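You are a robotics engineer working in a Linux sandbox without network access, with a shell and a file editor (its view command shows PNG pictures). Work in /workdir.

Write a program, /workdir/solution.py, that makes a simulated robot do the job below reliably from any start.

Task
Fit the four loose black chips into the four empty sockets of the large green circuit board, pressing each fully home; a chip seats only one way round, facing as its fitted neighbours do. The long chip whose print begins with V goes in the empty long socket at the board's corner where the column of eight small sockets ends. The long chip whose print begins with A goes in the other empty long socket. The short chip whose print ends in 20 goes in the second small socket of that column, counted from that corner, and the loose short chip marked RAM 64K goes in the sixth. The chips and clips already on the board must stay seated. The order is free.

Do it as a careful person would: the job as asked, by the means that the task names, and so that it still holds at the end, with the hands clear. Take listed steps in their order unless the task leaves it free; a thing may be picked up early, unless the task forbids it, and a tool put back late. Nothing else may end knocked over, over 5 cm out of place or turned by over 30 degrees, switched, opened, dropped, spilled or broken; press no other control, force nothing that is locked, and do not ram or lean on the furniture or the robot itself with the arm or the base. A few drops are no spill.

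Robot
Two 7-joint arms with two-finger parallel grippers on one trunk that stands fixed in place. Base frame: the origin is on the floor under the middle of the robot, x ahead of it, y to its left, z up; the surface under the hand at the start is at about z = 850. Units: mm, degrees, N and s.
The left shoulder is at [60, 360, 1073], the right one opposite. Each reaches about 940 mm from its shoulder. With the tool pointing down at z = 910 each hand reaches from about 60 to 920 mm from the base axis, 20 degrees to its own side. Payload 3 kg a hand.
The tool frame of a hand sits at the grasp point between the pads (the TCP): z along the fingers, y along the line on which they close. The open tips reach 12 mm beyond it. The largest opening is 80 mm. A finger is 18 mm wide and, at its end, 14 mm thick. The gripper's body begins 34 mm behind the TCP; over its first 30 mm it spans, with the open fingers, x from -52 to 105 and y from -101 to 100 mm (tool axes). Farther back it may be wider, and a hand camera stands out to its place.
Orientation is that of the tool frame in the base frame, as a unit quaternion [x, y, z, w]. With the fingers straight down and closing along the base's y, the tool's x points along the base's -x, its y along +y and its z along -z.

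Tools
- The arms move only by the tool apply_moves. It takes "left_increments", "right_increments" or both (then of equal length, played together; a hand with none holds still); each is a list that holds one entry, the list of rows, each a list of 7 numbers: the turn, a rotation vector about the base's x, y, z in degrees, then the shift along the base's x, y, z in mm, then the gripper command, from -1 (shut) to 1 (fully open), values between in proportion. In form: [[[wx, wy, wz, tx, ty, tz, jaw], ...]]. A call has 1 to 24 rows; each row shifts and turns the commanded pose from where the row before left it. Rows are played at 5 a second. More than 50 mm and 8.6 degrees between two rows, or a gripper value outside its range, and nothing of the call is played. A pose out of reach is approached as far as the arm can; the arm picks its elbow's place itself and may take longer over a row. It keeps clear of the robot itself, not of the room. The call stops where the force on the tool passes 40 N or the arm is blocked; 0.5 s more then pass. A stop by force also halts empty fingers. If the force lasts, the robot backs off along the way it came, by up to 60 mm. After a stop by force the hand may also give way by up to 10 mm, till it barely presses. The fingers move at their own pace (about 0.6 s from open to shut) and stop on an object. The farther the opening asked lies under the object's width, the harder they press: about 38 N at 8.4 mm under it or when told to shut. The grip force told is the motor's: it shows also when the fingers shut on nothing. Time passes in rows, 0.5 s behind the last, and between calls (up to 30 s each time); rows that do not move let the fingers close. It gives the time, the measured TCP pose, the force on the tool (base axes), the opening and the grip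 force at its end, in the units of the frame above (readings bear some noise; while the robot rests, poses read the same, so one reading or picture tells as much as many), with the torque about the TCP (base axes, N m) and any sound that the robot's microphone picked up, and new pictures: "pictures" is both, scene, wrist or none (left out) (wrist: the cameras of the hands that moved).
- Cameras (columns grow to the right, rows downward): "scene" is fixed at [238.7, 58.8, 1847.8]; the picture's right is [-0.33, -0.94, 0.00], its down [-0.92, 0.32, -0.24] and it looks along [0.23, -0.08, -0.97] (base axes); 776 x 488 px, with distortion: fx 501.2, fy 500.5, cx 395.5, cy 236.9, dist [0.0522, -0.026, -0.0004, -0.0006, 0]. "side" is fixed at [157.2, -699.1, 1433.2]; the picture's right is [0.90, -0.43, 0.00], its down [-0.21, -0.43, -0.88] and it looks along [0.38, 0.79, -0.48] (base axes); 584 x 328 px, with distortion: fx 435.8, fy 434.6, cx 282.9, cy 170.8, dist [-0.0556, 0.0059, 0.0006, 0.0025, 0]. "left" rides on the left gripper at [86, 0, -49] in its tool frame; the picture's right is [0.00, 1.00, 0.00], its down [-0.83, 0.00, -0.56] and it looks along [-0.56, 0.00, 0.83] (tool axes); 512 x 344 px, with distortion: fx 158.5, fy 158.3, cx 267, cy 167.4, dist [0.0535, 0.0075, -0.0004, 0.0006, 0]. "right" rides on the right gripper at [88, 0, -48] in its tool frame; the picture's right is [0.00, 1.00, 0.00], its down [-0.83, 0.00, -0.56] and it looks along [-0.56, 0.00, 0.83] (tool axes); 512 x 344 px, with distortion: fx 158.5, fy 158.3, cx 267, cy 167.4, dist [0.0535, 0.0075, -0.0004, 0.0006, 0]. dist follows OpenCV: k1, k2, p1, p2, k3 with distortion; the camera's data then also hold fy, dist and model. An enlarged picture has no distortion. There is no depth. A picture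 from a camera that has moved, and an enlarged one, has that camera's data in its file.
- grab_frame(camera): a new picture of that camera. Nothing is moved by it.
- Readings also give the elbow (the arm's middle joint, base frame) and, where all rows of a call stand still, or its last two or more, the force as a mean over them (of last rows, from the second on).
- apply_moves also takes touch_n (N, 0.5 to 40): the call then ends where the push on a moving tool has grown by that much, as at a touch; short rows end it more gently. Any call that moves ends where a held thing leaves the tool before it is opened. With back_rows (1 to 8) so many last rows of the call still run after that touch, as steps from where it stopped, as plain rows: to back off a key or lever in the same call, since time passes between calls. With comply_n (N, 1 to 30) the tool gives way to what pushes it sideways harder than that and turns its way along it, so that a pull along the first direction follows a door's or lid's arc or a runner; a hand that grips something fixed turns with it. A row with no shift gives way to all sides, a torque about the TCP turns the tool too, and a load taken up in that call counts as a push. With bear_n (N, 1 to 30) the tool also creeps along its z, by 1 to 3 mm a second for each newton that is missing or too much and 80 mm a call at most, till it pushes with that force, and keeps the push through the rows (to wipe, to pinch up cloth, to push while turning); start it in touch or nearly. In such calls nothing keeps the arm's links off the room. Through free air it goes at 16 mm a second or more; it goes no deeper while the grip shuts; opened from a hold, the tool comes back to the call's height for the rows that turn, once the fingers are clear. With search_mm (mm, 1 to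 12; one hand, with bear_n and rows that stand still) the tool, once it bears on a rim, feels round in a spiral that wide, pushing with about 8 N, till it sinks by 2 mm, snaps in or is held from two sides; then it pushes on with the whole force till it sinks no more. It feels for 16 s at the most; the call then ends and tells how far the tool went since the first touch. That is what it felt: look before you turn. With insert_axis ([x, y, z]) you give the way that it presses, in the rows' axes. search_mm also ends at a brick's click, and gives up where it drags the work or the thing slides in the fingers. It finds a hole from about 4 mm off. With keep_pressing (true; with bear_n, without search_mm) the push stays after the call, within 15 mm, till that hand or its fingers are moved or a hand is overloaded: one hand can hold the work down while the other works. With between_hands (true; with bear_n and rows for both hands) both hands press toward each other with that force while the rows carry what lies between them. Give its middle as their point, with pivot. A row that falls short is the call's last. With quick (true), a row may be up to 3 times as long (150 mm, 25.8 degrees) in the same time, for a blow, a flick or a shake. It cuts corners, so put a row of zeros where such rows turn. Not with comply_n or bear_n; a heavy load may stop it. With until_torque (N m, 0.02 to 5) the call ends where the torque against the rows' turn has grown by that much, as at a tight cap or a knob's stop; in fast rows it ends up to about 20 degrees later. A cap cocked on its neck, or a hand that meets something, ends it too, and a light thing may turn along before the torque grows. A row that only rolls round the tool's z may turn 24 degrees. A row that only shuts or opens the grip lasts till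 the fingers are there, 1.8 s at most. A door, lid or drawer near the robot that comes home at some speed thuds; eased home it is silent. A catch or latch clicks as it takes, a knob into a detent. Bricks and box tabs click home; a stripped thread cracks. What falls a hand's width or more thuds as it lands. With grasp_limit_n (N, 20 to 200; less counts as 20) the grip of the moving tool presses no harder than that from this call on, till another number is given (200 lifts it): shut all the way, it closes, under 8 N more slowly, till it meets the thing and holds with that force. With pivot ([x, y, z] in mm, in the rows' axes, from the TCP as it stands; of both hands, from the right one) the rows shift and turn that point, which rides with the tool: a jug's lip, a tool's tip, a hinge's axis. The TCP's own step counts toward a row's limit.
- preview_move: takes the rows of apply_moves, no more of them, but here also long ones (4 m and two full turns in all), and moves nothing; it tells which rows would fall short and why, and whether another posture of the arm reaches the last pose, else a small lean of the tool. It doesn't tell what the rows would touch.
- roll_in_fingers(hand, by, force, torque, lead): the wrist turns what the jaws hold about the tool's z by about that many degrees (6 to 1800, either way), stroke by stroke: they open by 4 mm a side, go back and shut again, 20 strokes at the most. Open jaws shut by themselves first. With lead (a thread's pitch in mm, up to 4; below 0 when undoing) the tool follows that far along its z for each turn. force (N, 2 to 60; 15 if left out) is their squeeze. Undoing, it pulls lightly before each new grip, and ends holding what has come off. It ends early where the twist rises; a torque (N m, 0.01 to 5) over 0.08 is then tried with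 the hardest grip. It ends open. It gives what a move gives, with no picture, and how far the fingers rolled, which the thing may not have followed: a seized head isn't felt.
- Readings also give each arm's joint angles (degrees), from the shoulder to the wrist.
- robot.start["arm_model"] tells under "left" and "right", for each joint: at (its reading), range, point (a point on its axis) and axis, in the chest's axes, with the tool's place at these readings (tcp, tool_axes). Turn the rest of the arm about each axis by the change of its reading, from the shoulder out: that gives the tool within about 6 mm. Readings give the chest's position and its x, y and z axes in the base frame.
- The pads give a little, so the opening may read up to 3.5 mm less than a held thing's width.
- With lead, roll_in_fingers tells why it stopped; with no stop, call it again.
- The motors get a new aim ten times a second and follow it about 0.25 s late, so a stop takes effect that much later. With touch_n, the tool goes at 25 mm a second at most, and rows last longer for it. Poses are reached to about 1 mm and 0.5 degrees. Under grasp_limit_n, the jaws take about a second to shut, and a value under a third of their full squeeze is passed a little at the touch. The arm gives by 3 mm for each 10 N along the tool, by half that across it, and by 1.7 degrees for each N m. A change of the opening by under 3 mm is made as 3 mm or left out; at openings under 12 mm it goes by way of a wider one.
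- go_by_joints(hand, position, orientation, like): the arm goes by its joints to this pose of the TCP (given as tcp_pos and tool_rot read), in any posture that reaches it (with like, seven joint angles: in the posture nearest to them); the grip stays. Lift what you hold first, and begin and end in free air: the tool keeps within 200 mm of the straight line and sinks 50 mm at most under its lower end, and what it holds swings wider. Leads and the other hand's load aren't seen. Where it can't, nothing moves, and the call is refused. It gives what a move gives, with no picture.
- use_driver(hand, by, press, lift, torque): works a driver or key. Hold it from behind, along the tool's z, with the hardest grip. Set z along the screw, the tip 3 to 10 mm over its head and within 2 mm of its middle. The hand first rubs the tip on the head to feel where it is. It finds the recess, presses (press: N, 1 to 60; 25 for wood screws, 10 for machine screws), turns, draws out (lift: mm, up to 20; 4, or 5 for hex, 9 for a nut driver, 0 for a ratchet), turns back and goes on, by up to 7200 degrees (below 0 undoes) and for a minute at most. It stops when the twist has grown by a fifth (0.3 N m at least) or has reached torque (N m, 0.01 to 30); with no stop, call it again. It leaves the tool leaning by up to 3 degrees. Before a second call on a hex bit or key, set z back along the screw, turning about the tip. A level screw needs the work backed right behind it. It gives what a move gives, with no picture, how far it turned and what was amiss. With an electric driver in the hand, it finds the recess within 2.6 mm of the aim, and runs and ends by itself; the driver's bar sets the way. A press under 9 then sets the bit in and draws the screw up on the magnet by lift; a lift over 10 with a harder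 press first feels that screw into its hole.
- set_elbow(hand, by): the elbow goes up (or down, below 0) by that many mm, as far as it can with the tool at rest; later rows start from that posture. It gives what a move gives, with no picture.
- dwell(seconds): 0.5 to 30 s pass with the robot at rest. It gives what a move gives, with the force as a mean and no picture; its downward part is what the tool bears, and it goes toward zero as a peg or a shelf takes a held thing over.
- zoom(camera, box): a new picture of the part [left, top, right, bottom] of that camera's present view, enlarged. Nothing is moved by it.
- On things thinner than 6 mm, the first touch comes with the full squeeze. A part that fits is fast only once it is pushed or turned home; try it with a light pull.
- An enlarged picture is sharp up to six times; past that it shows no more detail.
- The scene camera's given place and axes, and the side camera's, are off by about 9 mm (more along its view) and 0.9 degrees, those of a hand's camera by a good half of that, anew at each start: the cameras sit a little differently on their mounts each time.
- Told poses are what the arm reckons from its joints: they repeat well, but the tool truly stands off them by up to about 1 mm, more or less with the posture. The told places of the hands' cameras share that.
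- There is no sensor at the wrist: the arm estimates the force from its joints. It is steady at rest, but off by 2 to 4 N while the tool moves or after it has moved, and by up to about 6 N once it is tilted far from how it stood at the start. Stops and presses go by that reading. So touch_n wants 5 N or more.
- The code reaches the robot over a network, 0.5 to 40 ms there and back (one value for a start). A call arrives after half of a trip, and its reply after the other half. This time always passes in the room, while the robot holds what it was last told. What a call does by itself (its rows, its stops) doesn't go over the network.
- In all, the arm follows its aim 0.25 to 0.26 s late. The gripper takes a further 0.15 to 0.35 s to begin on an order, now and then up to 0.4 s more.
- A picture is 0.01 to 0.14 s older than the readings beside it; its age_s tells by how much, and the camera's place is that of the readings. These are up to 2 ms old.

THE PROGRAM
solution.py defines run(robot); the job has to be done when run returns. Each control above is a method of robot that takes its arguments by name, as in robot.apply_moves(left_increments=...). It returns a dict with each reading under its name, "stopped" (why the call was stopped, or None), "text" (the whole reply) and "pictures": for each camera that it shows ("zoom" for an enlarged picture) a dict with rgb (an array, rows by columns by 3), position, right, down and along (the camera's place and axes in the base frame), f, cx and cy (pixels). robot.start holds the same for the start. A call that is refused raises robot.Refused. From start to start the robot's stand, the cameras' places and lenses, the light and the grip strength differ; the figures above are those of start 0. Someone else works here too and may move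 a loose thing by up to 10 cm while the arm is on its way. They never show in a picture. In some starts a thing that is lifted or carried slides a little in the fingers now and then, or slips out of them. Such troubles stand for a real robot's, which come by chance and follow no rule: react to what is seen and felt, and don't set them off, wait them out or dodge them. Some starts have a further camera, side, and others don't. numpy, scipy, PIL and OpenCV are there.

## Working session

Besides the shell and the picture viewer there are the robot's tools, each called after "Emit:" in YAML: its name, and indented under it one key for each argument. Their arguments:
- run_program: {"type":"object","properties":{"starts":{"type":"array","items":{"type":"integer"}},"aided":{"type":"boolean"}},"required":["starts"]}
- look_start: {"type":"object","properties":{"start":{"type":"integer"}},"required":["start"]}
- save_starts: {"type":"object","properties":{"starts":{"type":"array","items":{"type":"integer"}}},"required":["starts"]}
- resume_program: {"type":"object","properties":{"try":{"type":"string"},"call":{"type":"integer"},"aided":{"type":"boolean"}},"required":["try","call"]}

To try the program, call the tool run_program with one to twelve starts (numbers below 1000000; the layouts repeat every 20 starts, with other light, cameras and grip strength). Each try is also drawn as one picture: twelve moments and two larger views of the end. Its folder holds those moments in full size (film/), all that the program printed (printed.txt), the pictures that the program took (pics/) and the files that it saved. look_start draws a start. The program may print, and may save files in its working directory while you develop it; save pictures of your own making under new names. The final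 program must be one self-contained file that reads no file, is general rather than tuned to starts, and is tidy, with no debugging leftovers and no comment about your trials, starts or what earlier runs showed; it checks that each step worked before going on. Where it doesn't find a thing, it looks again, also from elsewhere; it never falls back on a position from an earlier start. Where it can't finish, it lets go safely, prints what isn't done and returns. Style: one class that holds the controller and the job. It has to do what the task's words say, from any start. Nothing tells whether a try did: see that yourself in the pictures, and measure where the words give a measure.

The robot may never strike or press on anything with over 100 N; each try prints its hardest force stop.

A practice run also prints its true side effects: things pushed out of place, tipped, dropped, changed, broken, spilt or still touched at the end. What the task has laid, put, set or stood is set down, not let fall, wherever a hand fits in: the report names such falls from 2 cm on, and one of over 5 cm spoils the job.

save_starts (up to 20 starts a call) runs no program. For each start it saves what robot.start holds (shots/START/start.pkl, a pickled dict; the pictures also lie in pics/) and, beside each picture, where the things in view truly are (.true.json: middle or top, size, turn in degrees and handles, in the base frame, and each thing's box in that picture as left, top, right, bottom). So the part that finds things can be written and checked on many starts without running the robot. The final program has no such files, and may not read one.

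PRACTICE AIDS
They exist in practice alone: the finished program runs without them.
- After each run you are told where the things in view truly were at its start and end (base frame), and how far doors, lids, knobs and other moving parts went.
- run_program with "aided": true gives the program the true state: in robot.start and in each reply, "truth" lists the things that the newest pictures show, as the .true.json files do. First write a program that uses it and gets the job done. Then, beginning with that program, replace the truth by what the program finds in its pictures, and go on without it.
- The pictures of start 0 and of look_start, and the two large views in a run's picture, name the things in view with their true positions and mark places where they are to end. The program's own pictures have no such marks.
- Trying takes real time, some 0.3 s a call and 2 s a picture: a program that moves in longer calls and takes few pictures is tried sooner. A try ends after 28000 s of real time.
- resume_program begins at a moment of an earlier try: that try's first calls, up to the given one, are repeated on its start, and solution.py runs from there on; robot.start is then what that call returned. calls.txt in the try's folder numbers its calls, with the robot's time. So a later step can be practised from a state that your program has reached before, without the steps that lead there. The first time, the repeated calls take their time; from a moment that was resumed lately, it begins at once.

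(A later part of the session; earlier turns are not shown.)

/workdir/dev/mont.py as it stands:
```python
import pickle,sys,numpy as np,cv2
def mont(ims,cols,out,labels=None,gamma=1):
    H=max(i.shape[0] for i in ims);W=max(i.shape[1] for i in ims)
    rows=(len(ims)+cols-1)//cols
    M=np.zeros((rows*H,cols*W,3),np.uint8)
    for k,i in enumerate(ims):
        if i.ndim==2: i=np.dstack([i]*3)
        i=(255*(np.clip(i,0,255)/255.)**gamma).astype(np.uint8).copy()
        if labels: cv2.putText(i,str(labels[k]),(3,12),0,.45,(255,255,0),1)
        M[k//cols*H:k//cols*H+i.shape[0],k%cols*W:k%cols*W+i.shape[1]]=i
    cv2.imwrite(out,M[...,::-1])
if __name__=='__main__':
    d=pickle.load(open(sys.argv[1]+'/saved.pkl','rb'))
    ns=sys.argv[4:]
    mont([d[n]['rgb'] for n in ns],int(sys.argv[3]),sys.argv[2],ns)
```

Emit:
run_program:
  starts: [0,1,2,3,4,5]
  aided: true

```text
start 0: the program ran to its end; ended at 87 s after 102 calls; force stops 0; side effects: none; picture: runs/005_start0/film.png
truly, at the start (base frame, mm): circuit board middle [693.0, -66.0, 865.0], turned -90.0 degrees; sound chip middle [450.0, -50.0, 854.0], turned -90.0 degrees; processor chip middle [622.0, -76.0, 861.0], turned -90.0 degrees; display chip middle [622.0, -13.0, 861.0], turned -90.0 degrees; test key middle [592.0, 280.0, 878.0], slid to -0.0 (shut 0.0, open 2.0); video chip middle [450.0, 50.0, 854.0], turned -90.0 degrees; spare memory chip middle [470.0, 150.0, 853.0], turned -90.0 degrees; red crocodile clip middle [712.0, -8.0, 886.0], turned -90.0 degrees; memory chip tester middle [618.0, 310.0, 872.0], turned -90.0 degrees; block battery middle [670.0, 319.0, 888.0], turned -90.0 degrees; red banana plug middle [566.0, -395.0, 855.0], turned 63.0 degrees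; U11 memory chip middle [400.0, 110.0, 853.0], turned -90.0 degrees; silicone work mat middle [738.0, -62.0, 852.0], turned -91.0 degrees; red test probe middle [534.0, -416.0, 856.0], turned -90.0 degrees; U16 memory chip middle [654.0, 86.0, 861.0], turned -90.0 degrees; black banana plug middle [638.0, -395.0, 855.0], turned 82.0 degrees
truly, at the end (base frame, mm): circuit board middle [693.0, -66.0, 865.0], turned -90.0 degrees; sound chip middle [449.0, -50.0, 854.0], turned -90.0 degrees; video chip middle [450.0, 50.0, 854.0], turned -90.0 degrees; U11 memory chip middle [400.0, 110.0, 853.0], turned -89.0 degrees; processor chip middle [622.0, -76.0, 861.0], turned -90.0 degrees; display chip middle [622.0, -13.0, 861.0], turned -90.0 degrees; spare memory chip middle [470.0, 150.0, 853.0], turned -90.0 degrees; colour trimmer middle [633.0, 94.0, 860.0], turned to 40.0 degrees (shut 0.0, open 240.0); tester socket lever middle [585.0, 339.0, 901.0], turned to 0.0 degrees (shut 0.0, open 85.0); U16 memory chip middle [654.0, 86.0, 861.0], turned -90.0 degrees; windowed chip middle [553.0, 428.0, 859.0], turned -92.0 degrees; red crocodile clip middle [712.0, -8.0, 886.0], turned -90.0 degrees; chip tray middle [572.0, 450.0, 854.0], turned -90.0 degrees; windowed chip middle [591.0, 428.0, 859.0], turned -87.0 degrees; U14 memory chip middle [679.0, 86.0, 861.0], turned -90.0 degrees; U13 memory chip middle [692.0, 86.0, 861.0], turned -90.0 degrees
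truly, parts that move: test key slides from 0 (shut) to 2 (open) mm: -0 at the start, -0 to -0 on the way, -0 at the end; eraser timer dial turns from 0 (shut) to 270 (open) degrees: 0 at the start, 0 to 0 on the way, 0 at the end; eraser start key slides from 0 (shut) to 2 (open) mm: -0 at the start, -0 to -0 on the way, -0 at the end; board power switch turns from 0 (shut) to 22 (open) degrees: -0 at the start, -0 to -0 on the way, -0 at the end; colour trimmer turns from 0 (shut) to 240 (open) degrees: 40 at the start, 40 to 40 on the way, 40 at the end; tester socket lever turns from 0 (shut) to 85 (open) degrees: 0 at the start, 0 to 0 on the way, 0 at the end
34.3 0.0 t 64.0 None
left to [ 450  420 1100] at [ 450.2  420.2 1100.9] [0.001, 1.0, 0.001, 0.002] F [1.2, -1.0, -1.9] w 34.3 0.0 t 66.1 None
right to [450.  10. 956.] at [451.    9.5 956.2] [0.708, -0.707, 0.001, 0.0] F [0.3, 1.0, -2.5] w 29.1 0.1 t 69.7 None
right to [450.  16. 901.] at [449.5  17.1 900.6] [-0.707, 0.707, -0.001, 0.0] F [0.0, 1.9, -1.5] w 29.1 0.0 t 71.6 None
   TRUTH sound chip [450.0, -50.0, 854.0] -90.0 0 [850.0, 857.0]
right to [450. -50. 880.] at [449.7 -49.9 880.5] [0.708, -0.706, 0.001, -0.002] F [-0.4, 1.2, 0.1] w 29.1 0.0 t 72.6 None
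right to [450.  -50.  864.5] at [450.1 -50.1 864.3] [0.707, -0.707, -0.002, 0.002] F [-1.0, 2.3, -0.1] w 29.1 0.1 t 73.9 None
   TRUTH sound chip [450.0, -50.0, 854.0] -90.0 0 [850.0, 857.0]
right to [450.1 -50.1 864.3] at [450.  -50.1 864.3] [-0.707, 0.707, -0.001, -0.001] F [-0.3, 2.1, -0.1] w 14.0 38.2 t 75.1 None
right to [450. -50. 900.] at [449.9 -50.4 900.1] [-0.707, 0.707, -0.001, -0.001] F [-0.5, 2.6, -0.1] w 14.0 37.9 t 76.2 None
   TRUTH sound chip [450.0, -51.0, 889.0] -90.0 0 [886.0, 893.0]
right to [650.  -77.  910.4] at [650.4 -76.3 910.8] [-0.705, 0.709, 0.001, 0.001] F [0.9, 2.2, -1.4] w 14.0 37.9 t 77.9 None
right to [ 650.  -143.   900.4] at [ 650.  -143.4  900.1] [0.708, -0.706, 0.0, -0.001] F [2.4, 2.4, -0.9] w 14.0 37.9 t 79.0 None
right to [ 650.  -143.   882.4] at [ 649.8 -143.1  882.3] [-0.705, 0.709, 0.001, 0.0] F [-0.6, 1.3, -1.5] w 14.0 37.8 t 80.0 None
   TRUTH sound chip [650.0, -143.0, 871.0] -90.0 0 [868.0, 875.0]
right to [ 650.  -143.   900.4] at [ 649.5 -143.1  900.8] [0.708, -0.706, -0.001, 0.0] F [0.5, 1.8, -1.5] w 14.0 38.0 t 80.9 None
right to [450. -50. 890.] at [450.3 -49.8 889.5] [-0.707, 0.707, -0.003, -0.002] F [0.7, 0.0, -1.5] w 14.0 38.1 t 82.4 None
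right to [450. -50. 869.] at [449.6 -50.3 868.9] [-0.707, 0.707, -0.001, 0.003] F [-0.5, 1.0, -2.2] w 14.0 37.9 t 83.1 None
   TRUTH sound chip [450.0, -50.0, 858.0] -90.0 1 [854.0, 862.0]
right to [450. -50. 861.] at [449.7 -50.  864.5] [0.708, -0.706, -0.003, -0.001] F [-0.1, 1.8, -0.5] w 14.0 37.7 t 85.3 stopped in row 8 (right hand): the force on the tool changed by as much as was asked; the commanded pose now lies on the row's line, as far along as the tool got
right to [449.7 -50.  864.5] at [449.9 -49.9 864.5] [0.708, -0.707, -0.001, 0.004] F [-0.7, 2.0, 0.0] w 29.1 0.0 t 86.5 None
right to [450. -50. 950.] at [450.1 -49.7 949.9] [0.708, -0.706, 0.001, -0.002] F [0.7, 1.0, -2.9] w 29.1 0.1 t 87.4 None

start 1: the program ran to its end; ended at 90 s after 102 calls; force stops 0; side effects: none; picture: runs/005_start1/film.png
truly, at the start (base frame, mm): circuit board middle [643.0, -116.0, 865.0], turned -90.0 degrees; tester socket lever middle [535.0, 290.0, 901.0], turned to 0.0 degrees (shut 0.0, open 85.0); test key middle [542.0, 230.0, 878.0], slid to -0.0 (shut 0.0, open 2.0); block battery middle [620.0, 270.0, 888.0], turned -90.0 degrees; memory chip tester middle [568.0, 260.0, 872.0], turned -90.0 degrees; spare memory chip middle [420.0, 100.0, 853.0], turned -90.0 degrees; colour trimmer middle [583.0, 45.0, 860.0], turned to 40.0 degrees (shut 0.0, open 240.0); block battery middle [602.0, 336.0, 858.0], turned -6.0 degrees; processor chip middle [572.0, -126.0, 861.0], turned -90.0 degrees; U16 memory chip middle [604.0, 36.0, 861.0], turned -90.0 degrees; eraser timer dial middle [674.0, 338.0, 884.0], turned to 0.0 degrees (shut 0.0, open 270.0); U14 memory chip middle [629.0, 36.0, 861.0], turned -90.0 degrees; windowed chip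 middle [541.0, 378.0, 859.0], turned -87.0 degrees; U13 memory chip middle [642.0, 36.0, 861.0], turned -90.0 degrees; windowed chip middle [503.0, 378.0, 859.0], turned -92.0 degrees; U12 memory chip middle [655.0, 36.0, 861.0], turned -90.0 degrees
truly, at the end (base frame, mm): circuit board middle [643.0, -116.0, 865.0], turned -90.0 degrees; sound chip middle [400.0, -99.0, 854.0], turned -90.0 degrees; video chip middle [401.0, 0.0, 854.0], turned -90.0 degrees; U11 memory chip middle [350.0, 59.0, 853.0], turned -90.0 degrees; processor chip middle [572.0, -126.0, 861.0], turned -90.0 degrees; display chip middle [572.0, -63.0, 861.0], turned -90.0 degrees; spare memory chip middle [420.0, 99.0, 853.0], turned -90.0 degrees; colour trimmer middle [583.0, 45.0, 860.0], turned to 40.0 degrees (shut 0.0, open 240.0); windowed chip middle [503.0, 378.0, 859.0], turned -92.0 degrees; tester socket lever middle [535.0, 290.0, 901.0], turned to 0.0 degrees (shut 0.0, open 85.0); chip tray middle [522.0, 400.0, 854.0], turned -90.0 degrees; U16 memory chip middle [604.0, 36.0, 861.0], turned -90.0 degrees; windowed chip middle [541.0, 378.0, 859.0], turned -87.0 degrees; red crocodile clip middle [662.0, -57.0, 886.0], turned -90.0 degrees; U14 memory chip middle [629.0, 36.0, 861.0], turned -90.0 degrees; U13 memory chip middle [642.0, 36.0, 861.0], turned -90.0 degrees
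truly, parts that move: tester socket lever turns from 0 (shut) to 85 (open) degrees: 0 at the start, 0 to 0 on the way, 0 at the end; test key slides from 0 (shut) to 2 (open) mm: -0 at the start, -0 to -0 on the way, -0 at the end; colour trimmer turns from 0 (shut) to 240 (open) degrees: 40 at the start, 40 to 40 on the way, 40 at the end; eraser timer dial turns from 0 (shut) to 270 (open) degrees: 0 at the start, 0 to 0 on the way, 0 at the end; eraser start key slides from 0 (shut) to 2 (open) mm: -0 at the start, -0 to -0 on the way, -0 at the end; board power switch turns from 0 (shut) to 22 (open) degrees: -0 at the start, -0 to -0 on the way, -0 at the end
 at [ 450.6  420.3 1099.8] [-0.001, 1.0, -0.002, 0.0] F [-2.4, 0.1, 1.0] w 34.4 0.0 t 69.0 None
right to [400. -40. 956.] at [400.1 -40.  956. ] [-0.706, 0.708, -0.002, 0.001] F [-1.2, 0.6, 1.2] w 29.0 0.0 t 72.7 None
right to [400. -34. 901.] at [399.2 -33.1 900.9] [0.709, -0.705, -0.003, 0.001] F [-2.1, 1.0, 0.7] w 29.0 0.1 t 74.6 None
   TRUTH sound chip [400.0, -100.0, 854.0] -90.0 0 [850.0, 857.0]
right to [ 400. -100.  880.] at [ 399.5 -100.4  880.5] [-0.707, 0.707, -0.001, 0.001] F [-3.1, 3.3, 0.7] w 29.0 0.1 t 75.6 None
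right to [ 400.  -100.   864.5] at [ 400.6 -100.7  864.7] [-0.707, 0.707, -0.002, 0.001] F [-1.1, 1.6, 1.4] w 29.0 0.1 t 76.9 None
   TRUTH sound chip [400.0, -100.0, 854.0] -90.0 0 [850.0, 857.0]
right to [ 400.6 -100.7  864.7] at [ 400.6 -100.7  864.7] [0.707, -0.707, -0.002, 0.0] F [0.0, 1.9, 1.2] w 14.0 35.8 t 78.2 None
right to [ 400. -100.  900.] at [399.8 -99.8 899.7] [0.707, -0.707, -0.002, 0.001] F [-2.2, 1.2, -1.3] w 14.0 36.7 t 79.3 None
   TRUTH sound chip [399.0, -99.0, 889.0] -90.0 0 [885.0, 893.0]
right to [ 600.  -127.   910.4] at [ 600.3 -127.1  910.9] [-0.705, 0.709, -0.003, -0.001] F [-1.1, 0.4, 0.2] w 14.0 36.6 t 81.1 None
right to [ 600.  -193.   900.4] at [ 599.9 -192.2  900.1] [-0.707, 0.708, 0.001, 0.001] F [-2.9, 1.5, 0.8] w 14.0 36.4 t 82.2 None
right to [ 600.  -193.   882.4] at [ 600.  -193.7  882.9] [0.71, -0.705, -0.001, 0.0] F [-3.6, 2.6, 4.1] w 14.0 36.1 t 83.2 None
   TRUTH sound chip [599.0, -193.0, 870.0] -90.0 2 [866.0, 875.0]
right to [ 600.  -193.   900.4] at [ 599.6 -192.6  899.3] [-0.706, 0.708, 0.001, 0.0] F [-1.5, 1.2, 0.9] w 14.0 36.5 t 84.0 None
right to [ 400. -100.  890.] at [ 400.  -100.1  890.5] [-0.706, 0.708, -0.001, -0.001] F [-1.4, 2.0, -0.6] w 14.0 36.0 t 85.5 None
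right to [ 400. -100.  869.] at [ 399.8 -100.4  868.1] [0.709, -0.705, 0.001, -0.001] F [-2.2, 1.7, 0.2] w 14.0 36.4 t 86.3 None
   TRUTH sound chip [399.0, -100.0, 854.0] -90.0 2 [850.0, 859.0]
right to [ 400. -100.  861.] at [400.6 -99.9 868.4] [0.709, -0.705, 0.001, -0.001] F [-1.6, 1.8, 0.8] w 14.0 35.8 t 87.4 stopped in row 3 (right hand): the force on the tool changed by as much as was asked; the commanded pose now lies on the row's line, as far along as the tool got
right to [400.6 -99.9 868.4] at [400.6 -99.9 868.4] [-0.706, 0.708, -0.001, 0.001] F [-2.2, 0.8, 1.3] w 29.0 0.0 t 88.7 None
right to [ 400. -100.  950.] at [ 400.1 -100.3  949.1] [-0.706, 0.708, 0.001, 0.0] F [-3.3, 2.2, -1.3] w 29.0 0.0 t 89.6 None

start 2: the program ran to its end; ended at 87 s after 102 calls; force stops 0; side effects: none; picture: runs/005_start2/film.png
truly, at the start (base frame, mm): circuit board middle [693.0, -116.0, 865.0], turned -90.0 degrees; block battery middle [670.0, 269.0, 888.0], turned -90.0 degrees; tester socket lever middle [585.0, 289.0, 901.0], turned to 0.0 degrees (shut 0.0, open 85.0); test key middle [592.0, 230.0, 878.0], slid to -0.0 (shut 0.0, open 2.0); memory chip tester middle [618.0, 260.0, 872.0], turned -90.0 degrees; eraser timer dial middle [724.0, 338.0, 884.0], turned to 0.0 degrees (shut 0.0, open 270.0); eraser start key middle [732.0, 384.0, 909.0], slid to -0.0 (shut 0.0, open 2.0); block battery middle [652.0, 336.0, 858.0], turned -6.0 degrees; colour trimmer middle [633.0, 44.0, 860.0], turned to 40.0 degrees (shut 0.0, open 240.0); U16 memory chip middle [654.0, 36.0, 861.0], turned -90.0 degrees; U14 memory chip middle [679.0, 36.0, 861.0], turned -90.0 degrees; U13 memory chip middle [692.0, 36.0, 861.0], turned -90.0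 degrees; processor chip middle [622.0, -126.0, 861.0], turned -90.0 degrees; U12 memory chip middle [705.0, 36.0, 861.0], turned -90.0 degrees; jumper clip middle [811.0, 178.0, 855.0], turned -90.0 degrees; U10 memory chip middle [732.0, 36.0, 861.0], turned -90.0 degrees
truly, at the end (base frame, mm): circuit board middle [693.0, -116.0, 865.0], turned -90.0 degrees; sound chip middle [450.0, -99.0, 854.0], turned -90.0 degrees; video chip middle [450.0, -1.0, 854.0], turned -90.0 degrees; U11 memory chip middle [400.0, 60.0, 853.0], turned -90.0 degrees; processor chip middle [622.0, -126.0, 861.0], turned -90.0 degrees; display chip middle [622.0, -63.0, 861.0], turned -90.0 degrees; spare memory chip middle [470.0, 101.0, 853.0], turned -90.0 degrees; colour trimmer middle [633.0, 44.0, 860.0], turned to 40.0 degrees (shut 0.0, open 240.0); U16 memory chip middle [654.0, 36.0, 861.0], turned -90.0 degrees; windowed chip middle [553.0, 378.0, 859.0], turned -92.0 degrees; tester socket lever middle [585.0, 289.0, 901.0], turned to 0.0 degrees (shut 0.0, open 85.0); red crocodile clip middle [712.0, -58.0, 886.0], turned -90.0 degrees; chip tray middle [572.0, 400.0, 854.0], turned -90.0 degrees; U14 memory chip middle [679.0, 36.0, 861.0], turned -90.0 degrees; windowed chip middle [591.0, 378.0, 859.0], turned -87.0 degrees; U13 memory chip middle [692.0, 36.0, 861.0], turned -90.0 degrees
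truly, parts that move: tester socket lever turns from 0 (shut) to 85 (open) degrees: 0 at the start, 0 to 0 on the way, 0 at the end; test key slides from 0 (shut) to 2 (open) mm: -0 at the start, -0 to -0 on the way, -0 at the end; eraser timer dial turns from 0 (shut) to 270 (open) degrees: 0 at the start, 0 to 0 on the way, 0 at the end; eraser start key slides from 0 (shut) to 2 (open) mm: -0 at the start, -0 to -0 on the way, -0 at the end; colour trimmer turns from 0 (shut) to 240 (open) degrees: 40 at the start, 40 to 40 on the way, 40 at the end; board power switch turns from 0 (shut) to 22 (open) degrees: -0 at the start, -0 to -0 on the way, -0 at the end
420.7 1100.9] [0.001, 1.0, -0.002, 0.0] F [-0.7, -1.2, -0.3] w 33.6 0.1 t 67.9 None
right to [450. -40. 956.] at [449.2 -39.5 955.1] [-0.707, 0.708, 0.0, -0.001] F [-0.8, -0.4, 1.2] w 29.1 0.0 t 70.8 None
right to [450. -34. 901.] at [450.  -34.1 901.1] [-0.706, 0.708, -0.001, 0.0] F [-0.1, -0.4, -1.5] w 29.1 0.0 t 71.9 None
   TRUTH sound chip [450.0, -100.0, 854.0] -90.0 0 [850.0, 857.0]
right to [ 450. -100.  880.] at [ 450.4 -100.1  880.1] [0.709, -0.705, -0.001, -0.002] F [0.1, 0.9, 0.1] w 29.1 0.0 t 72.9 None
right to [ 450.  -100.   864.5] at [ 449.3 -100.7  864.3] [-0.706, 0.708, 0.001, 0.001] F [-0.4, 0.7, 0.3] w 29.1 0.0 t 74.0 None
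   TRUTH sound chip [450.0, -100.0, 854.0] -90.0 0 [850.0, 857.0]
right to [ 449.3 -100.7  864.3] at [ 449.2 -100.7  864.3] [-0.706, 0.708, 0.001, 0.001] F [-0.5, 0.9, 0.2] w 14.1 23.6 t 75.3 None
right to [ 450. -100.  900.] at [ 450.4 -100.1  900.4] [0.71, -0.705, 0.001, 0.003] F [-0.4, -0.5, -1.0] w 14.1 24.6 t 76.4 None
   TRUTH sound chip [449.0, -99.0, 890.0] -90.0 0 [886.0, 894.0]
right to [ 650.  -127.   910.4] at [ 650.5 -127.   910.2] [-0.705, 0.709, 0.0, -0.001] F [-1.9, 1.1, 1.3] w 14.1 23.9 t 78.2 None
right to [ 650.  -193.   900.4] at [ 649.7 -192.4  900.5] [-0.707, 0.708, 0.001, 0.002] F [-0.6, 0.0, 0.4] w 14.1 24.0 t 79.3 None
right to [ 650.  -193.   882.4] at [ 650.  -193.5  882.4] [0.71, -0.705, 0.001, 0.002] F [0.0, 0.4, 0.1] w 14.1 24.0 t 80.3 None
   TRUTH sound chip [649.0, -192.0, 872.0] -90.0 0 [868.0, 876.0]
right to [ 650.  -193.   900.4] at [ 650.2 -193.   900.7] [-0.706, 0.708, -0.002, -0.001] F [-0.2, -0.3, 0.0] w 14.1 24.6 t 81.2 None
right to [ 450. -100.  890.] at [449.5 -99.4 890.3] [0.707, -0.707, -0.002, -0.002] F [-0.4, 1.0, 0.2] w 14.1 24.2 t 82.7 None
right to [ 450. -100.  869.] at [ 450.4 -100.4  868.7] [0.707, -0.707, 0.001, -0.002] F [-0.5, 0.3, -0.5] w 14.1 23.5 t 83.4 None
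   TRUTH sound chip [450.0, -100.0, 858.0] -90.0 0 [854.0, 861.0]
right to [ 450. -100.  861.] at [ 450.7 -100.1  864.2] [0.707, -0.707, 0.001, -0.001] F [0.5, -1.3, 0.3] w 14.1 24.0 t 85.3 stopped in row 6 (right hand): the force on the tool changed by as much as was asked; the commanded pose now lies on the row's line, as far along as the tool got
right to [ 450.7 -100.1  864.2] at [ 450.8 -100.1  864.2] [-0.707, 0.707, 0.002, -0.004] F [0.4, -1.0, 0.6] w 29.1 0.1 t 86.5 None
right to [ 450. -100.  950.] at [ 450.  -100.2  950.3] [-0.707, 0.707, -0.001, 0.001] F [0.7, 1.4, -0.1] w 29.1 0.1 t 87.4 None

start 3: the program ran to its end; ended at 89 s after 102 calls; force stops 0; side effects: none; picture: runs/005_start3/film.png
truly, at the start (base frame, mm): circuit board middle [693.0, -66.0, 865.0], turned -90.0 degrees; tester socket lever middle [585.0, 339.0, 901.0], turned to 0.0 degrees (shut 0.0, open 85.0); test key middle [592.0, 280.0, 878.0], slid to -0.0 (shut 0.0, open 2.0); spare memory chip middle [470.0, 150.0, 853.0], turned -90.0 degrees; memory chip tester middle [618.0, 310.0, 872.0], turned -90.0 degrees; U11 memory chip middle [400.0, 110.0, 853.0], turned -90.0 degrees; block battery middle [670.0, 319.0, 888.0], turned -90.0 degrees; processor chip middle [622.0, -76.0, 861.0], turned -90.0 degrees; video chip middle [450.0, 50.0, 854.0], turned -90.0 degrees; windowed chip middle [553.0, 428.0, 859.0], turned -92.0 degrees; red crocodile clip middle [712.0, -8.0, 886.0], turned -90.0 degrees; colour trimmer middle [633.0, 94.0, 860.0], turned to 40.0 degrees (shut 0.0, open 240.0); windowed chip middle [591.0, 428.0, 859.0], turned -87.0 degrees; block battery middle [652.0, 386.0, 858.0], turned -6.0 degrees; U16 memory chip middle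 [654.0, 86.0, 861.0], turned -90.0 degrees; display chip middle [622.0, -13.0, 861.0], turned -90.0 degrees
truly, at the end (base frame, mm): circuit board middle [693.0, -66.0, 865.0], turned -90.0 degrees; sound chip middle [450.0, -50.0, 854.0], turned -90.0 degrees; video chip middle [576.0, 2.0, 856.0], turned -90.0 degrees; U11 memory chip middle [401.0, 108.0, 853.0], turned -90.0 degrees; processor chip middle [622.0, -76.0, 861.0], turned -90.0 degrees; display chip middle [622.0, -13.0, 861.0], turned -90.0 degrees; spare memory chip middle [470.0, 149.0, 853.0], turned -90.0 degrees; colour trimmer middle [633.0, 94.0, 860.0], turned to 40.0 degrees (shut 0.0, open 240.0); tester socket lever middle [585.0, 339.0, 901.0], turned to 0.0 degrees (shut 0.0, open 85.0); U16 memory chip middle [654.0, 86.0, 861.0], turned -90.0 degrees; windowed chip middle [553.0, 428.0, 859.0], turned -92.0 degrees; red crocodile clip middle [712.0, -8.0, 886.0], turned -90.0 degrees; chip tray middle [572.0, 450.0, 854.0], turned -90.0 degrees; windowed chip middle [591.0, 428.0, 859.0], turned -87.0 degrees; U14 memory chip middle [679.0, 86.0, 861.0], turned -90.0 degrees; U13 memory chip middle [692.0, 86.0, 861.0], turned -90.0 degrees
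truly, parts that move: tester socket lever turns from 0 (shut) to 85 (open) degrees: 0 at the start, 0 to 0 on the way, 0 at the end; test key slides from 0 (shut) to 2 (open) mm: -0 at the start, -0 to -0 on the way, -0 at the end; colour trimmer turns from 0 (shut) to 240 (open) degrees: 40 at the start, 40 to 40 on the way, 40 at the end; eraser timer dial turns from 0 (shut) to 270 (open) degrees: 0 at the start, 0 to 0 on the way, 0 at the end; eraser start key slides from 0 (shut) to 2 (open) mm: -0 at the start, -0 to -0 on the way, -0 at the end; board power switch turns from 0 (shut) to 22 (open) degrees: -0 at the start, -0 to -0 on the way, -0 at the end
0.2] w 34.4 0.1 t 65.2 None
left to [ 450  420 1100] at [ 449.7  419.9 1099.3] [0.0, 1.0, 0.001, 0.0] F [0.1, -1.6, 0.6] w 34.4 0.0 t 67.3 None
right to [450.  10. 956.] at [451.4   9.1 956.5] [-0.705, 0.709, -0.001, 0.001] F [0.8, -0.5, 0.4] w 29.0 0.1 t 71.0 None
right to [450.  16. 901.] at [449.7  17.6 901. ] [0.708, -0.706, -0.002, 0.0] F [-0.1, -1.1, 0.4] w 29.0 0.1 t 72.8 None
   TRUTH sound chip [450.0, -50.0, 854.0] -90.0 0 [850.0, 857.0]
right to [450. -50. 880.] at [449.3 -50.5 879.7] [0.709, -0.705, 0.002, 0.001] F [0.6, -0.1, -0.8] w 29.0 0.1 t 73.8 None
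right to [450.  -50.  864.5] at [450.2 -50.2 864.8] [-0.706, 0.708, 0.001, -0.002] F [0.4, 1.4, -0.5] w 29.0 0.0 t 74.9 None
   TRUTH sound chip [450.0, -50.0, 854.0] -90.0 0 [850.0, 857.0]
right to [450.2 -50.2 864.8] at [450.1 -50.3 864.8] [-0.706, 0.708, 0.002, 0.001] F [0.7, 1.4, -0.2] w 14.1 34.1 t 76.1 None
right to [450. -50. 900.] at [450.4 -50.  899.6] [0.708, -0.706, 0.003, 0.001] F [1.8, -2.0, 0.8] w 14.1 34.1 t 77.2 None
   TRUTH sound chip [450.0, -50.0, 888.0] -90.0 1 [885.0, 892.0]
right to [650.  -77.  910.4] at [649.7 -76.7 910.6] [-0.707, 0.708, -0.001, 0.001] F [1.6, -1.3, -0.2] w 14.1 34.0 t 78.9 None
right to [ 650.  -143.   900.4] at [ 649.9 -143.   901.3] [0.707, -0.707, -0.002, -0.001] F [1.9, -0.7, 1.4] w 14.1 33.8 t 80.1 None
right to [ 650.  -143.   882.4] at [ 649.9 -142.9  882. ] [0.707, -0.707, -0.002, -0.001] F [0.3, -1.6, 0.4] w 14.1 34.1 t 81.0 None
   TRUTH sound chip [650.0, -142.0, 871.0] -90.0 1 [867.0, 875.0]
right to [ 650.  -143.   900.4] at [ 650.3 -143.6  899.9] [-0.706, 0.708, -0.003, -0.001] F [1.7, 0.0, -0.3] w 14.1 33.8 t 81.7 None
right to [450. -50. 890.] at [449.  -49.5 889.7] [0.709, -0.705, 0.001, 0.0] F [1.6, -2.2, 0.1] w 14.1 34.0 t 83.4 None
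right to [450. -50. 869.] at [451.  -50.1 869.5] [-0.706, 0.708, 0.003, 0.0] F [1.5, -0.7, -0.1] w 14.1 34.2 t 84.1 None
   TRUTH sound chip [451.0, -50.0, 859.0] -90.0 1 [855.0, 862.0]
right to [450. -50. 861.] at [450.3 -49.9 864.9] [-0.706, 0.708, -0.001, 0.0] F [0.2, -0.3, 0.3] w 14.1 34.1 t 86.5 stopped in row 9 (right hand): the force on the tool changed by as much as was asked; the commanded pose now lies on the row's line, as far along as the tool got
right to [450.3 -49.9 864.9] at [450.3 -49.9 864.9] [0.709, -0.705, 0.001, 0.0] F [-0.3, -0.1, -1.2] w 29.1 0.0 t 87.8 None
right to [450. -50. 950.] at [449.6 -50.6 949.4] [-0.706, 0.708, -0.001, -0.001] F [1.5, -0.1, -0.2] w 29.1 0.2 t 88.7 None

start 4: the program ran to its end; ended at 88 s after 102 calls; force stops 0; side effects: none; picture: runs/005_start4/film.png
truly, at the start (base frame, mm): circuit board middle [643.0, -116.0, 865.0], turned -90.0 degrees; processor chip middle [572.0, -126.0, 861.0], turned -90.0 degrees; tester socket lever middle [535.0, 289.0, 901.0], turned to 0.0 degrees (shut 0.0, open 85.0); test key middle [542.0, 230.0, 878.0], slid to -0.0 (shut 0.0, open 2.0); black banana plug middle [588.0, -445.0, 855.0], turned 82.0 degrees; red banana plug middle [516.0, -445.0, 855.0], turned 63.0 degrees; black test probe middle [556.0, -466.0, 856.0], turned -90.0 degrees; block battery middle [620.0, 269.0, 888.0], turned -90.0 degrees; brass wool tip cleaner middle [645.0, -472.0, 864.0], turned -90.0 degrees; memory chip tester middle [568.0, 260.0, 872.0], turned -90.0 degrees; reading glasses middle [744.0, -395.0, 858.0], turned -102.0 degrees; display chip middle [572.0, -63.0, 861.0], turned -90.0 degrees; red test probe middle [484.0, -466.0, 856.0], turned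 -90.0 degrees; red crocodile clip middle [662.0, -58.0, 886.0], turned -90.0 degrees; silicone work mat middle [688.0, -112.0, 852.0], turned -91.0 degrees; spare memory chip middle [420.0, 100.0, 853.0], turned -90.0 degrees
truly, at the end (base frame, mm): circuit board middle [643.0, -116.0, 865.0], turned -90.0 degrees; sound chip middle [401.0, -100.0, 854.0], turned -90.0 degrees; video chip middle [401.0, 0.0, 854.0], turned -90.0 degrees; U11 memory chip middle [350.0, 60.0, 853.0], turned -90.0 degrees; processor chip middle [572.0, -126.0, 861.0], turned -90.0 degrees; display chip middle [572.0, -63.0, 861.0], turned -90.0 degrees; spare memory chip middle [421.0, 100.0, 853.0], turned -90.0 degrees; colour trimmer middle [583.0, 44.0, 860.0], turned to 40.0 degrees (shut 0.0, open 240.0); windowed chip middle [503.0, 378.0, 859.0], turned -92.0 degrees; tester socket lever middle [535.0, 289.0, 901.0], turned to 0.0 degrees (shut 0.0, open 85.0); chip tray middle [522.0, 400.0, 854.0], turned -90.0 degrees; U16 memory chip middle [604.0, 36.0, 861.0], turned -90.0 degrees; windowed chip middle [541.0, 378.0, 859.0], turned -87.0 degrees; red crocodile clip middle [662.0, -58.0, 886.0], turned -90.0 degrees; U14 memory chip middle [629.0, 36.0, 861.0], turned -90.0 degrees; U13 memory chip middle [642.0, 36.0, 861.0], turned -90.0 degrees
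truly, parts that move: tester socket lever turns from 0 (shut) to 85 (open) degrees: 0 at the start, 0 to 0 on the way, 0 at the end; test key slides from 0 (shut) to 2 (open) mm: -0 at the start, -0 to -0 on the way, -0 at the end; eraser start key slides from 0 (shut) to 2 (open) mm: -0 at the start, -0 to -0 on the way, -0 at the end; board power switch turns from 0 (shut) to 22 (open) degrees: -0 at the start, -0 to -0 on the way, -0 at the end; colour trimmer turns from 0 (shut) to 240 (open) degrees: 40 at the start, 40 to 40 on the way, 40 at the end
] at [ 449.8  420.5 1099.9] [-0.001, 1.0, 0.0, 0.001] F [2.3, -0.3, 1.0] w 34.4 0.1 t 66.8 None
right to [400. -40. 956.] at [400.1 -39.9 955.8] [-0.707, 0.708, 0.002, -0.001] F [-0.6, 1.5, -1.1] w 29.0 0.0 t 70.5 None
right to [400. -34. 901.] at [399.3 -34.9 901.1] [0.71, -0.705, 0.001, -0.002] F [0.2, 2.2, 1.4] w 29.0 0.1 t 71.6 None
   TRUTH sound chip [400.0, -100.0, 854.0] -90.0 0 [850.0, 857.0]
right to [ 400. -100.  880.] at [400.8 -98.7 879.7] [-0.704, 0.71, 0.0, -0.003] F [0.8, 0.3, -0.3] w 29.0 0.1 t 73.3 None
right to [ 400.  -100.   864.5] at [ 399.7 -100.   864.8] [0.708, -0.707, 0.0, -0.004] F [-0.6, 1.0, 0.9] w 29.0 0.1 t 74.5 None
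   TRUTH sound chip [400.0, -100.0, 854.0] -90.0 0 [850.0, 857.0]
right to [ 399.7 -100.   864.8] at [399.8 -99.8 864.8] [0.708, -0.706, 0.001, 0.003] F [0.0, 0.9, 0.6] w 14.1 39.2 t 75.7 None
right to [ 400. -100.  900.] at [400.  -99.7 900.1] [0.708, -0.706, 0.001, 0.002] F [-0.9, 2.0, -2.4] w 14.1 38.7 t 76.9 None
   TRUTH sound chip [400.0, -100.0, 889.0] -90.0 0 [885.0, 893.0]
right to [ 600.  -127.   910.4] at [ 600.  -127.6  910.2] [-0.706, 0.708, 0.001, 0.002] F [-0.9, 1.7, 0.8] w 14.1 39.2 t 78.8 None
right to [ 600.  -193.   900.4] at [ 599.7 -193.   900.2] [-0.705, 0.709, 0.001, 0.002] F [0.8, 1.9, -0.5] w 14.1 38.7 t 80.0 None
right to [ 600.  -193.   882.4] at [ 599.8 -193.1  882.9] [0.708, -0.706, 0.002, 0.001] F [0.4, 1.1, 0.8] w 14.1 38.7 t 80.9 None
   TRUTH sound chip [600.0, -193.0, 871.0] -90.0 0 [868.0, 875.0]
right to [ 600.  -193.   900.4] at [ 600.6 -193.3  899.7] [0.709, -0.705, -0.001, -0.002] F [1.0, 2.9, -0.3] w 14.1 39.1 t 81.7 None
right to [ 400. -100.  890.] at [399.9 -99.3 891. ] [-0.707, 0.707, -0.001, -0.002] F [0.7, 0.4, 0.6] w 14.1 39.4 t 83.2 None
right to [ 400. -100.  869.] at [ 399.5 -100.   869.2] [-0.707, 0.708, 0.003, 0.001] F [-1.4, 1.2, 1.2] w 14.1 38.8 t 83.9 None
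   TRUTH sound chip [400.0, -100.0, 857.0] -90.0 1 [854.0, 861.0]
right to [ 400. -100.  861.] at [ 400.4 -100.1  865.3] [-0.706, 0.708, -0.001, -0.003] F [-0.7, 1.6, 2.0] w 14.1 39.0 t 86.0 stopped in row 7 (right hand): the force on the tool changed by as much as was asked; the commanded pose now lies on the row's line, as far along as the tool got
right to [ 400.4 -100.1  865.3] at [ 400.3 -100.2  865.4] [-0.706, 0.708, -0.001, 0.003] F [-0.9, 1.3, 1.0] w 29.0 0.1 t 87.2 None
right to [ 400. -100.  950.] at [ 400.  -100.   949.8] [0.709, -0.705, -0.003, -0.001] F [-0.3, 2.2, -2.1] w 29.0 0.0 t 88.2 None

start 5: the program ran to its end; ended at 86 s after 102 calls; force stops 0; side effects: none; picture: runs/005_start5/film.png
truly, at the start (base frame, mm): circuit board middle [693.0, -116.0, 865.0], turned -90.0 degrees; red banana plug middle [566.0, -445.0, 855.0], turned 63.0 degrees; processor chip middle [622.0, -126.0, 861.0], turned -90.0 degrees; red test probe middle [534.0, -466.0, 856.0], turned -90.0 degrees; block battery middle [670.0, 269.0, 888.0], turned -90.0 degrees; test key middle [592.0, 230.0, 878.0], slid to -0.0 (shut 0.0, open 2.0); sound chip middle [450.0, -100.0, 854.0], turned -90.0 degrees; black banana plug middle [638.0, -445.0, 855.0], turned 82.0 degrees; black test probe middle [606.0, -466.0, 856.0], turned -90.0 degrees; memory chip tester middle [618.0, 260.0, 872.0], turned -90.0 degrees; eraser timer dial middle [724.0, 338.0, 884.0], turned to 0.0 degrees (shut 0.0, open 270.0); eraser start key middle [732.0, 384.0, 909.0], slid to -0.0 (shut 0.0, open 2.0); display chip middle [622.0, -63.0, 861.0], turned -90.0 degrees; block battery middle [652.0, 336.0, 858.0], turned -6.0 degrees; brass wool tip cleaner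 middle [695.0, -472.0, 864.0], turned -90.0 degrees; windowed chip middle [591.0, 378.0, 859.0], turned -87.0 degrees
truly, at the end (base frame, mm): circuit board middle [693.0, -116.0, 865.0], turned -90.0 degrees; sound chip middle [450.0, -100.0, 854.0], turned -90.0 degrees; video chip middle [450.0, 0.0, 854.0], turned -90.0 degrees; U11 memory chip middle [401.0, 59.0, 853.0], turned -90.0 degrees; processor chip middle [622.0, -126.0, 861.0], turned -90.0 degrees; display chip middle [622.0, -63.0, 861.0], turned -90.0 degrees; spare memory chip middle [471.0, 100.0, 853.0], turned -90.0 degrees; colour trimmer middle [633.0, 44.0, 860.0], turned to 40.0 degrees (shut 0.0, open 240.0); U16 memory chip middle [654.0, 36.0, 861.0], turned -90.0 degrees; red crocodile clip middle [712.0, -58.0, 886.0], turned -90.0 degrees; tester socket lever middle [585.0, 289.0, 901.0], turned to 0.0 degrees (shut 0.0, open 85.0); chip tray middle [572.0, 400.0, 854.0], turned -90.0 degrees; U14 memory chip middle [679.0, 36.0, 861.0], turned -90.0 degrees; U13 memory chip middle [692.0, 36.0, 861.0], turned -90.0 degrees; U12 memory chip middle [705.0, 36.0, 861.0], turned -90.0 degrees; silicone work mat middle [738.0, -112.0, 852.0], turned -91.0 degrees
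truly, parts that move: test key slides from 0 (shut) to 2 (open) mm: -0 at the start, -0 to -0 on the way, -0 at the end; eraser timer dial turns from 0 (shut) to 270 (open) degrees: 0 at the start, 0 to 0 on the way, 0 at the end; eraser start key slides from 0 (shut) to 2 (open) mm: -0 at the start, -0 to -0 on the way, -0 at the end; tester socket lever turns from 0 (shut) to 85 (open) degrees: 0 at the start, 0 to 0 on the way, 0 at the end; colour trimmer turns from 0 (shut) to 240 (open) degrees: 40 at the start, 40 to 40 on the way, 40 at the end; board power switch turns from 0 (shut) to 22 (open) degrees: -0 at the start, -0 to -0 on the way, -0 at the end; eraser drawer slides from 0 (shut) to 85 (open) mm: 0 at the start, 0 to 0 on the way, 0 at the end
.0, -0.002, -0.002] F [-0.4, -1.0, -0.3] w 33.4 0.1 t 66.7 None
right to [450. -40. 956.] at [449.7 -38.9 956.2] [-0.706, 0.708, 0.001, -0.002] F [-1.5, -0.7, 0.5] w 29.1 0.0 t 69.6 None
right to [450. -34. 901.] at [450.6 -34.6 901.2] [-0.706, 0.708, -0.002, 0.002] F [-1.5, 0.1, -0.3] w 29.1 0.0 t 70.7 None
   TRUTH sound chip [450.0, -100.0, 854.0] -90.0 0 [850.0, 857.0]
right to [ 450. -100.  880.] at [ 449.9 -100.1  880.4] [0.71, -0.704, -0.002, -0.001] F [-1.0, 1.1, -1.0] w 29.1 0.0 t 71.7 None
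right to [ 450.  -100.   864.5] at [ 449.5 -100.2  863.8] [-0.706, 0.708, 0.001, -0.001] F [-0.5, 0.2, 0.9] w 29.1 0.2 t 72.8 None
   TRUTH sound chip [450.0, -100.0, 854.0] -90.0 0 [850.0, 857.0]
right to [ 449.5 -100.2  863.8] at [ 450.6 -100.   863.9] [-0.706, 0.708, 0.001, -0.001] F [-1.2, -0.2, -0.2] w 14.2 26.2 t 74.0 None
right to [ 450. -100.  900.] at [ 449.4 -100.3  899.7] [-0.707, 0.708, -0.005, 0.0] F [-2.0, -0.5, -2.8] w 14.2 26.2 t 75.2 None
   TRUTH sound chip [450.0, -100.0, 890.0] -90.0 1 [886.0, 894.0]
right to [ 650.  -127.   910.4] at [ 650.1 -126.8  910.6] [0.708, -0.706, 0.001, -0.001] F [-1.9, 0.1, -1.0] w 14.2 26.2 t 76.9 None
right to [ 650.  -193.   900.4] at [ 649.6 -193.5  900.1] [0.708, -0.707, -0.002, -0.003] F [0.4, 0.2, -1.9] w 14.2 26.3 t 78.0 None
right to [ 650.  -193.   882.4] at [ 650.1 -192.1  882.3] [0.708, -0.707, -0.002, 0.004] F [-1.2, -0.6, -0.5] w 14.2 25.8 t 79.0 None
   TRUTH sound chip [650.0, -192.0, 872.0] -90.0 0 [869.0, 876.0]
right to [ 650.  -193.   900.4] at [ 650.  -193.6  899.9] [0.708, -0.707, 0.0, 0.001] F [-0.9, -0.8, -0.4] w 14.2 26.4 t 79.7 None
right to [ 450. -100.  890.] at [449.7 -99.6 890.6] [-0.707, 0.707, -0.002, 0.002] F [1.0, 0.3, -0.8] w 14.2 26.2 t 81.4 None
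right to [ 450. -100.  869.] at [ 450.7 -100.3  869. ] [-0.707, 0.708, 0.0, -0.001] F [-1.3, -0.5, -0.7] w 14.2 26.3 t 82.1 None
   TRUTH sound chip [451.0, -101.0, 859.0] -90.0 0 [855.0, 863.0]
right to [ 450. -100.  861.] at [ 450.  -100.1  863.7] [-0.707, 0.708, 0.001, -0.002] F [-3.0, -0.5, -0.7] w 14.2 26.1 t 84.3 stopped in row 8 (right hand): the force on the tool changed by as much as was asked; the commanded pose now lies on the row's line, as far along as the tool got
right to [ 450.  -100.1  863.7] at [ 449.9 -100.2  863.7] [-0.706, 0.708, -0.002, 0.002] F [-3.0, -0.4, -0.3] w 29.3 0.0 t 85.6 None
right to [ 450. -100.  950.] at [ 450.  -100.2  949.2] [0.707, -0.707, -0.002, -0.002] F [0.1, -0.3, -1.6] w 29.3 0.1 t 86.5 None
```

```bash
cd /workdir && cat > /tmp/t.py <<'E'
import pickle,numpy as np,sys
sys.path.insert(0,'dev')
from mont import mont
D=[pickle.load(open(f'runs/005_start{s}/saved.pkl','rb')) for s in range(6)]
for s,d in enumerate(D):
    for n,name in dict(V='video chip',S='spare memory chip',U='U11 memory chip',A='sound chip').items():
        o=''
        for k in('at','held','sock','sock2','hover','back'):
            p=d[n+'_'+k]; t=[t for t in p['truth'] if t['name']==name]
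            o+=' | '+(' '.join('%.0f'%v for v in np.array(t[0]['centre'])-p['tcp'])+' t%d'%t[0]['tilt'] if t else '-')
        print(s,n,o,p['width'])
f=lambda i:cv2.resize(i,None,fx=.62,fy=.62,interpolation=cv2.INTER_AREA)
mont([f(d[k]['rgb']) for k in ('fing_left','V_held','A_hover','S_held','U_hover') for d in D],6,'view/a.png')
E
python3 /tmp/t.py; grep -h -E "stop|left the|sound:" runs/005_start3/printed.txt | cut -c1-300 | head -3
```

```text
0 V  | -0 -0 -10 t0 | 0 0 -11 t0 | 0 -0 -13 t0 | -0 0 -14 t0 | -0 0 -13 t0 | -0 0 -14 t0 14.0
0 S  | 0 -0 -11 t0 | 0 -0 -10 t0 | 0 1 -10 t0 | 0 -0 -10 t1 | 0 0 -10 t0 | 0 0 -10 t0 18.5
0 U  | 0 0 -12 t0 | 0 1 -11 t0 | 0 0 -11 t0 | -0 1 -12 t0 | -0 0 -11 t0 | 0 0 -11 t0 18.5
0 A  | -0 0 -10 t0 | 0 -1 -11 t0 | -0 0 -11 t0 | 0 0 -11 t0 | 0 0 -11 t0 | 0 0 -11 t1 14.0
1 V  | -0 0 -10 t0 | 0 0 -10 t0 | -0 -0 -11 t0 | 0 0 -10 t0 | 0 0 -10 t0 | 0 0 -10 t0 14.0
1 S  | -0 0 -11 t0 | 0 -1 -10 t0 | 0 -1 -10 t0 | 0 -0 -10 t0 | 0 -1 -11 t0 | 1 -1 -11 t0 18.4
1 U  | 0 0 -11 t0 | 1 -0 -10 t1 | 1 -1 -10 t1 | 0 -0 -10 t0 | -0 -1 -10 t0 | 0 -1 -10 t1 18.4
1 A  | -1 1 -11 t0 | -1 1 -11 t0 | -0 1 -13 t0 | 0 1 -13 t0 | -1 1 -13 t2 | -1 0 -14 t2 14.0
2 V  | -0 -0 -11 t0 | -1 -0 -11 t0 | -0 0 -12 t1 | -1 -0 -11 t1 | -0 -0 -11 t0 | 0 -0 -11 t1 14.1
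2 S  | -0 -0 -12 t0 | -1 0 -11 t1 | -1 0 -11 t1 | -0 1 -12 t1 | -1 1 -11 t1 | -1 -0 -12 t1 18.6
2 U  | -0 0 -11 t0 | 0 0 -11 t1 | -0 0 -11 t0 | 0 0 -12 t0 | -0 1 -12 t0 | 0 0 -12 t0 18.6
2 A  | 1 1 -10 t0 | -1 1 -10 t0 | -0 1 -10 t0 | -1 1 -10 t0 | -1 2 -10 t0 | -0 0 -11 t0 14.1
3 V  | 0 0 -11 t0 | -0 -0 -11 t0 | -46 17 -54 t0 | -46 -49 -44 t0 | -45 -49 -26 t0 | 126 -48 -13 t0 0.0
3 S  | 0 0 -12 t0 | 1 -0 -11 t0 | 1 -1 -11 t0 | 1 -1 -11 t0 | 1 -1 -11 t0 | 0 -0 -11 t0 18.4
3 U  | -0 0 -12 t0 | 0 0 -12 t1 | 1 -1 -12 t1 | 1 -1 -12 t0 | 1 -1 -12 t0 | 0 -1 -12 t1 18.4
3 A  | -0 0 -11 t0 | -0 0 -12 t1 | 0 1 -11 t0 | 0 0 -11 t0 | 0 1 -11 t1 | 0 0 -10 t1 14.1
4 V  | -0 -0 -10 t0 | 0 -0 -11 t1 | 0 0 -11 t1 | 0 0 -11 t0 | 0 0 -10 t1 | 0 0 -11 t0 14.1
4 S  | 0 0 -12 t0 | 0 0 -47 t0 | - | - | - | 1 1 -16 t0 0.0
4 U  | -0 0 -11 t0 | -0 -0 -10 t1 | -0 0 -11 t0 | -0 0 -10 t1 | 0 0 -11 t0 | -0 0 -10 t0 18.4
4 A  | 0 0 -11 t0 | 0 -0 -11 t0 | 0 -0 -12 t1 | 0 0 -11 t1 | 0 0 -12 t0 | 0 0 -12 t1 14.1
5 V  | 0 0 -11 t0 | 0 -0 -11 t1 | 0 -0 -11 t1 | -1 0 -11 t0 | -0 -1 -11 t1 | 0 -0 -11 t0 14.2
5 S  | 0 -1 -12 t0 | -0 0 -11 t0 | 0 0 -11 t0 | 0 -0 -11 t0 | -0 -0 -11 t0 | 0 -0 -11 t0 18.4
5 U  | 0 0 -12 t0 | -0 0 -11 t0 | -0 0 -11 t0 | 0 -1 -10 t0 | 0 -0 -11 t0 | 0 -1 -10 t0 18.4
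5 A  | 0 0 -10 t0 | 1 0 -10 t1 | 1 -0 -11 t0 | 0 -0 -10 t0 | -0 0 -10 t0 | 0 -1 -10 t0 14.2
left to [621.9 -15.  910.4] at [622.1 -14.6 910.4] [0.708, 0.707, -0.003, -0.002] F [0.4, 0.9, 1.4] w 0.0 26.6 t 16.1 stopped in row 6 (left hand): the held thing left the tool; the commanded pose is now the measured one
left to [470. 150. 861.] at [470.7 149.1 864.6] [0.002, 1.0, 0.0, 0.0] F [-0.7, -0.7, 1.6] w 18.4 34.0 t 43.0 stopped in row 7 (left hand): the force on the tool changed by as much as was asked; the commanded pose now lies on the row's line, as far along as the tool got
left to [400. 110. 861.] at [400.4 108.7 865.2] [-0.002, 1.0, 0.0, 0.0] F [-0.3, -0.8, 3.1] w 18.4 34.1 t 62.3 stopped in row 8 (left hand): the force on the tool changed by as much as was asked; the commanded pose now lies on the row's line, as far along as the tool gotTraceback (most recent call last):
  File "/tmp/t.py", line 13, in <module>
    mont([f(d[k]['rgb']) for k in ('fing_left','V_held','A_hover','S_held','U_hover') for d in D],6,'view/a.png')
          ~^^^^^^^^^^^^^
  File "/tmp/t.py", line 12, in <lambda>
    f=lambda i:cv2.resize(i,None,fx=.62,fy=.62,interpolation=cv2.INTER_AREA)
               ^^^
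NameError: name 'cv2' is not defined
```

View /workdir/view/a.png

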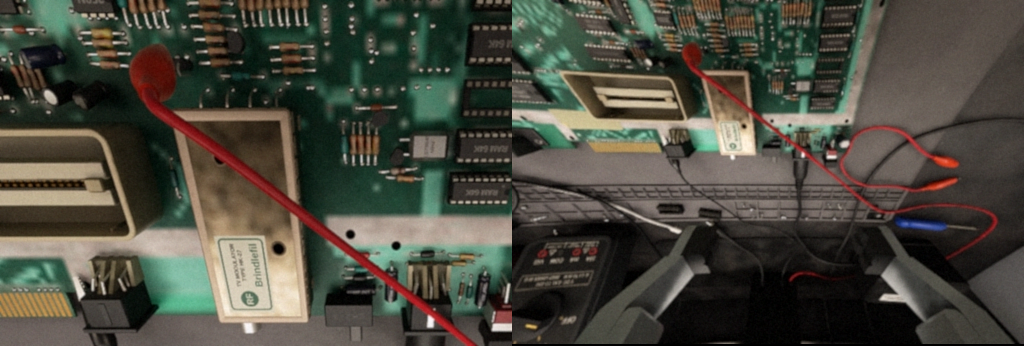

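```bash
cd /workdir && sed -i 's/import pickle,numpy as np,sys/import pickle,numpy as np,sys,cv2/' /tmp/t.py && python3 /tmp/t.py >/dev/null; grep -n -A6 "to \[470. 150. 880" runs/005_start4/printed.txt | cut -c1-260;  grep -B2 -A1 "left the" runs/005_start3/printed.txt | cut -c1-200
```

```text
left to [450.  50. 900.] at [449.4  50.2 900. ] [0.707, 0.707, 0.002, 0.0] F [1.6, -1.1, -0.5] w 14.1 34.1 t 14.6 None
   TRUTH video chip [449.0, 50.0, 889.0] -90.0 0 [886.0, 893.0]
left to [621.9 -15.  910.4] at [622.1 -14.6 910.4] [0.708, 0.707, -0.003, -0.002] F [0.4, 0.9, 1.4] w 0.0 26.6 t 16.1 stopped in row 6 (left hand): the held thing left the tool; the commanded pose is 
left to [621.9  51.  900.4] at [622.1  51.1 900.3] [0.708, 0.706, -0.002, -0.001] F [1.1, 0.2, -0.5] w 0.0 26.2 t 17.3 None
```

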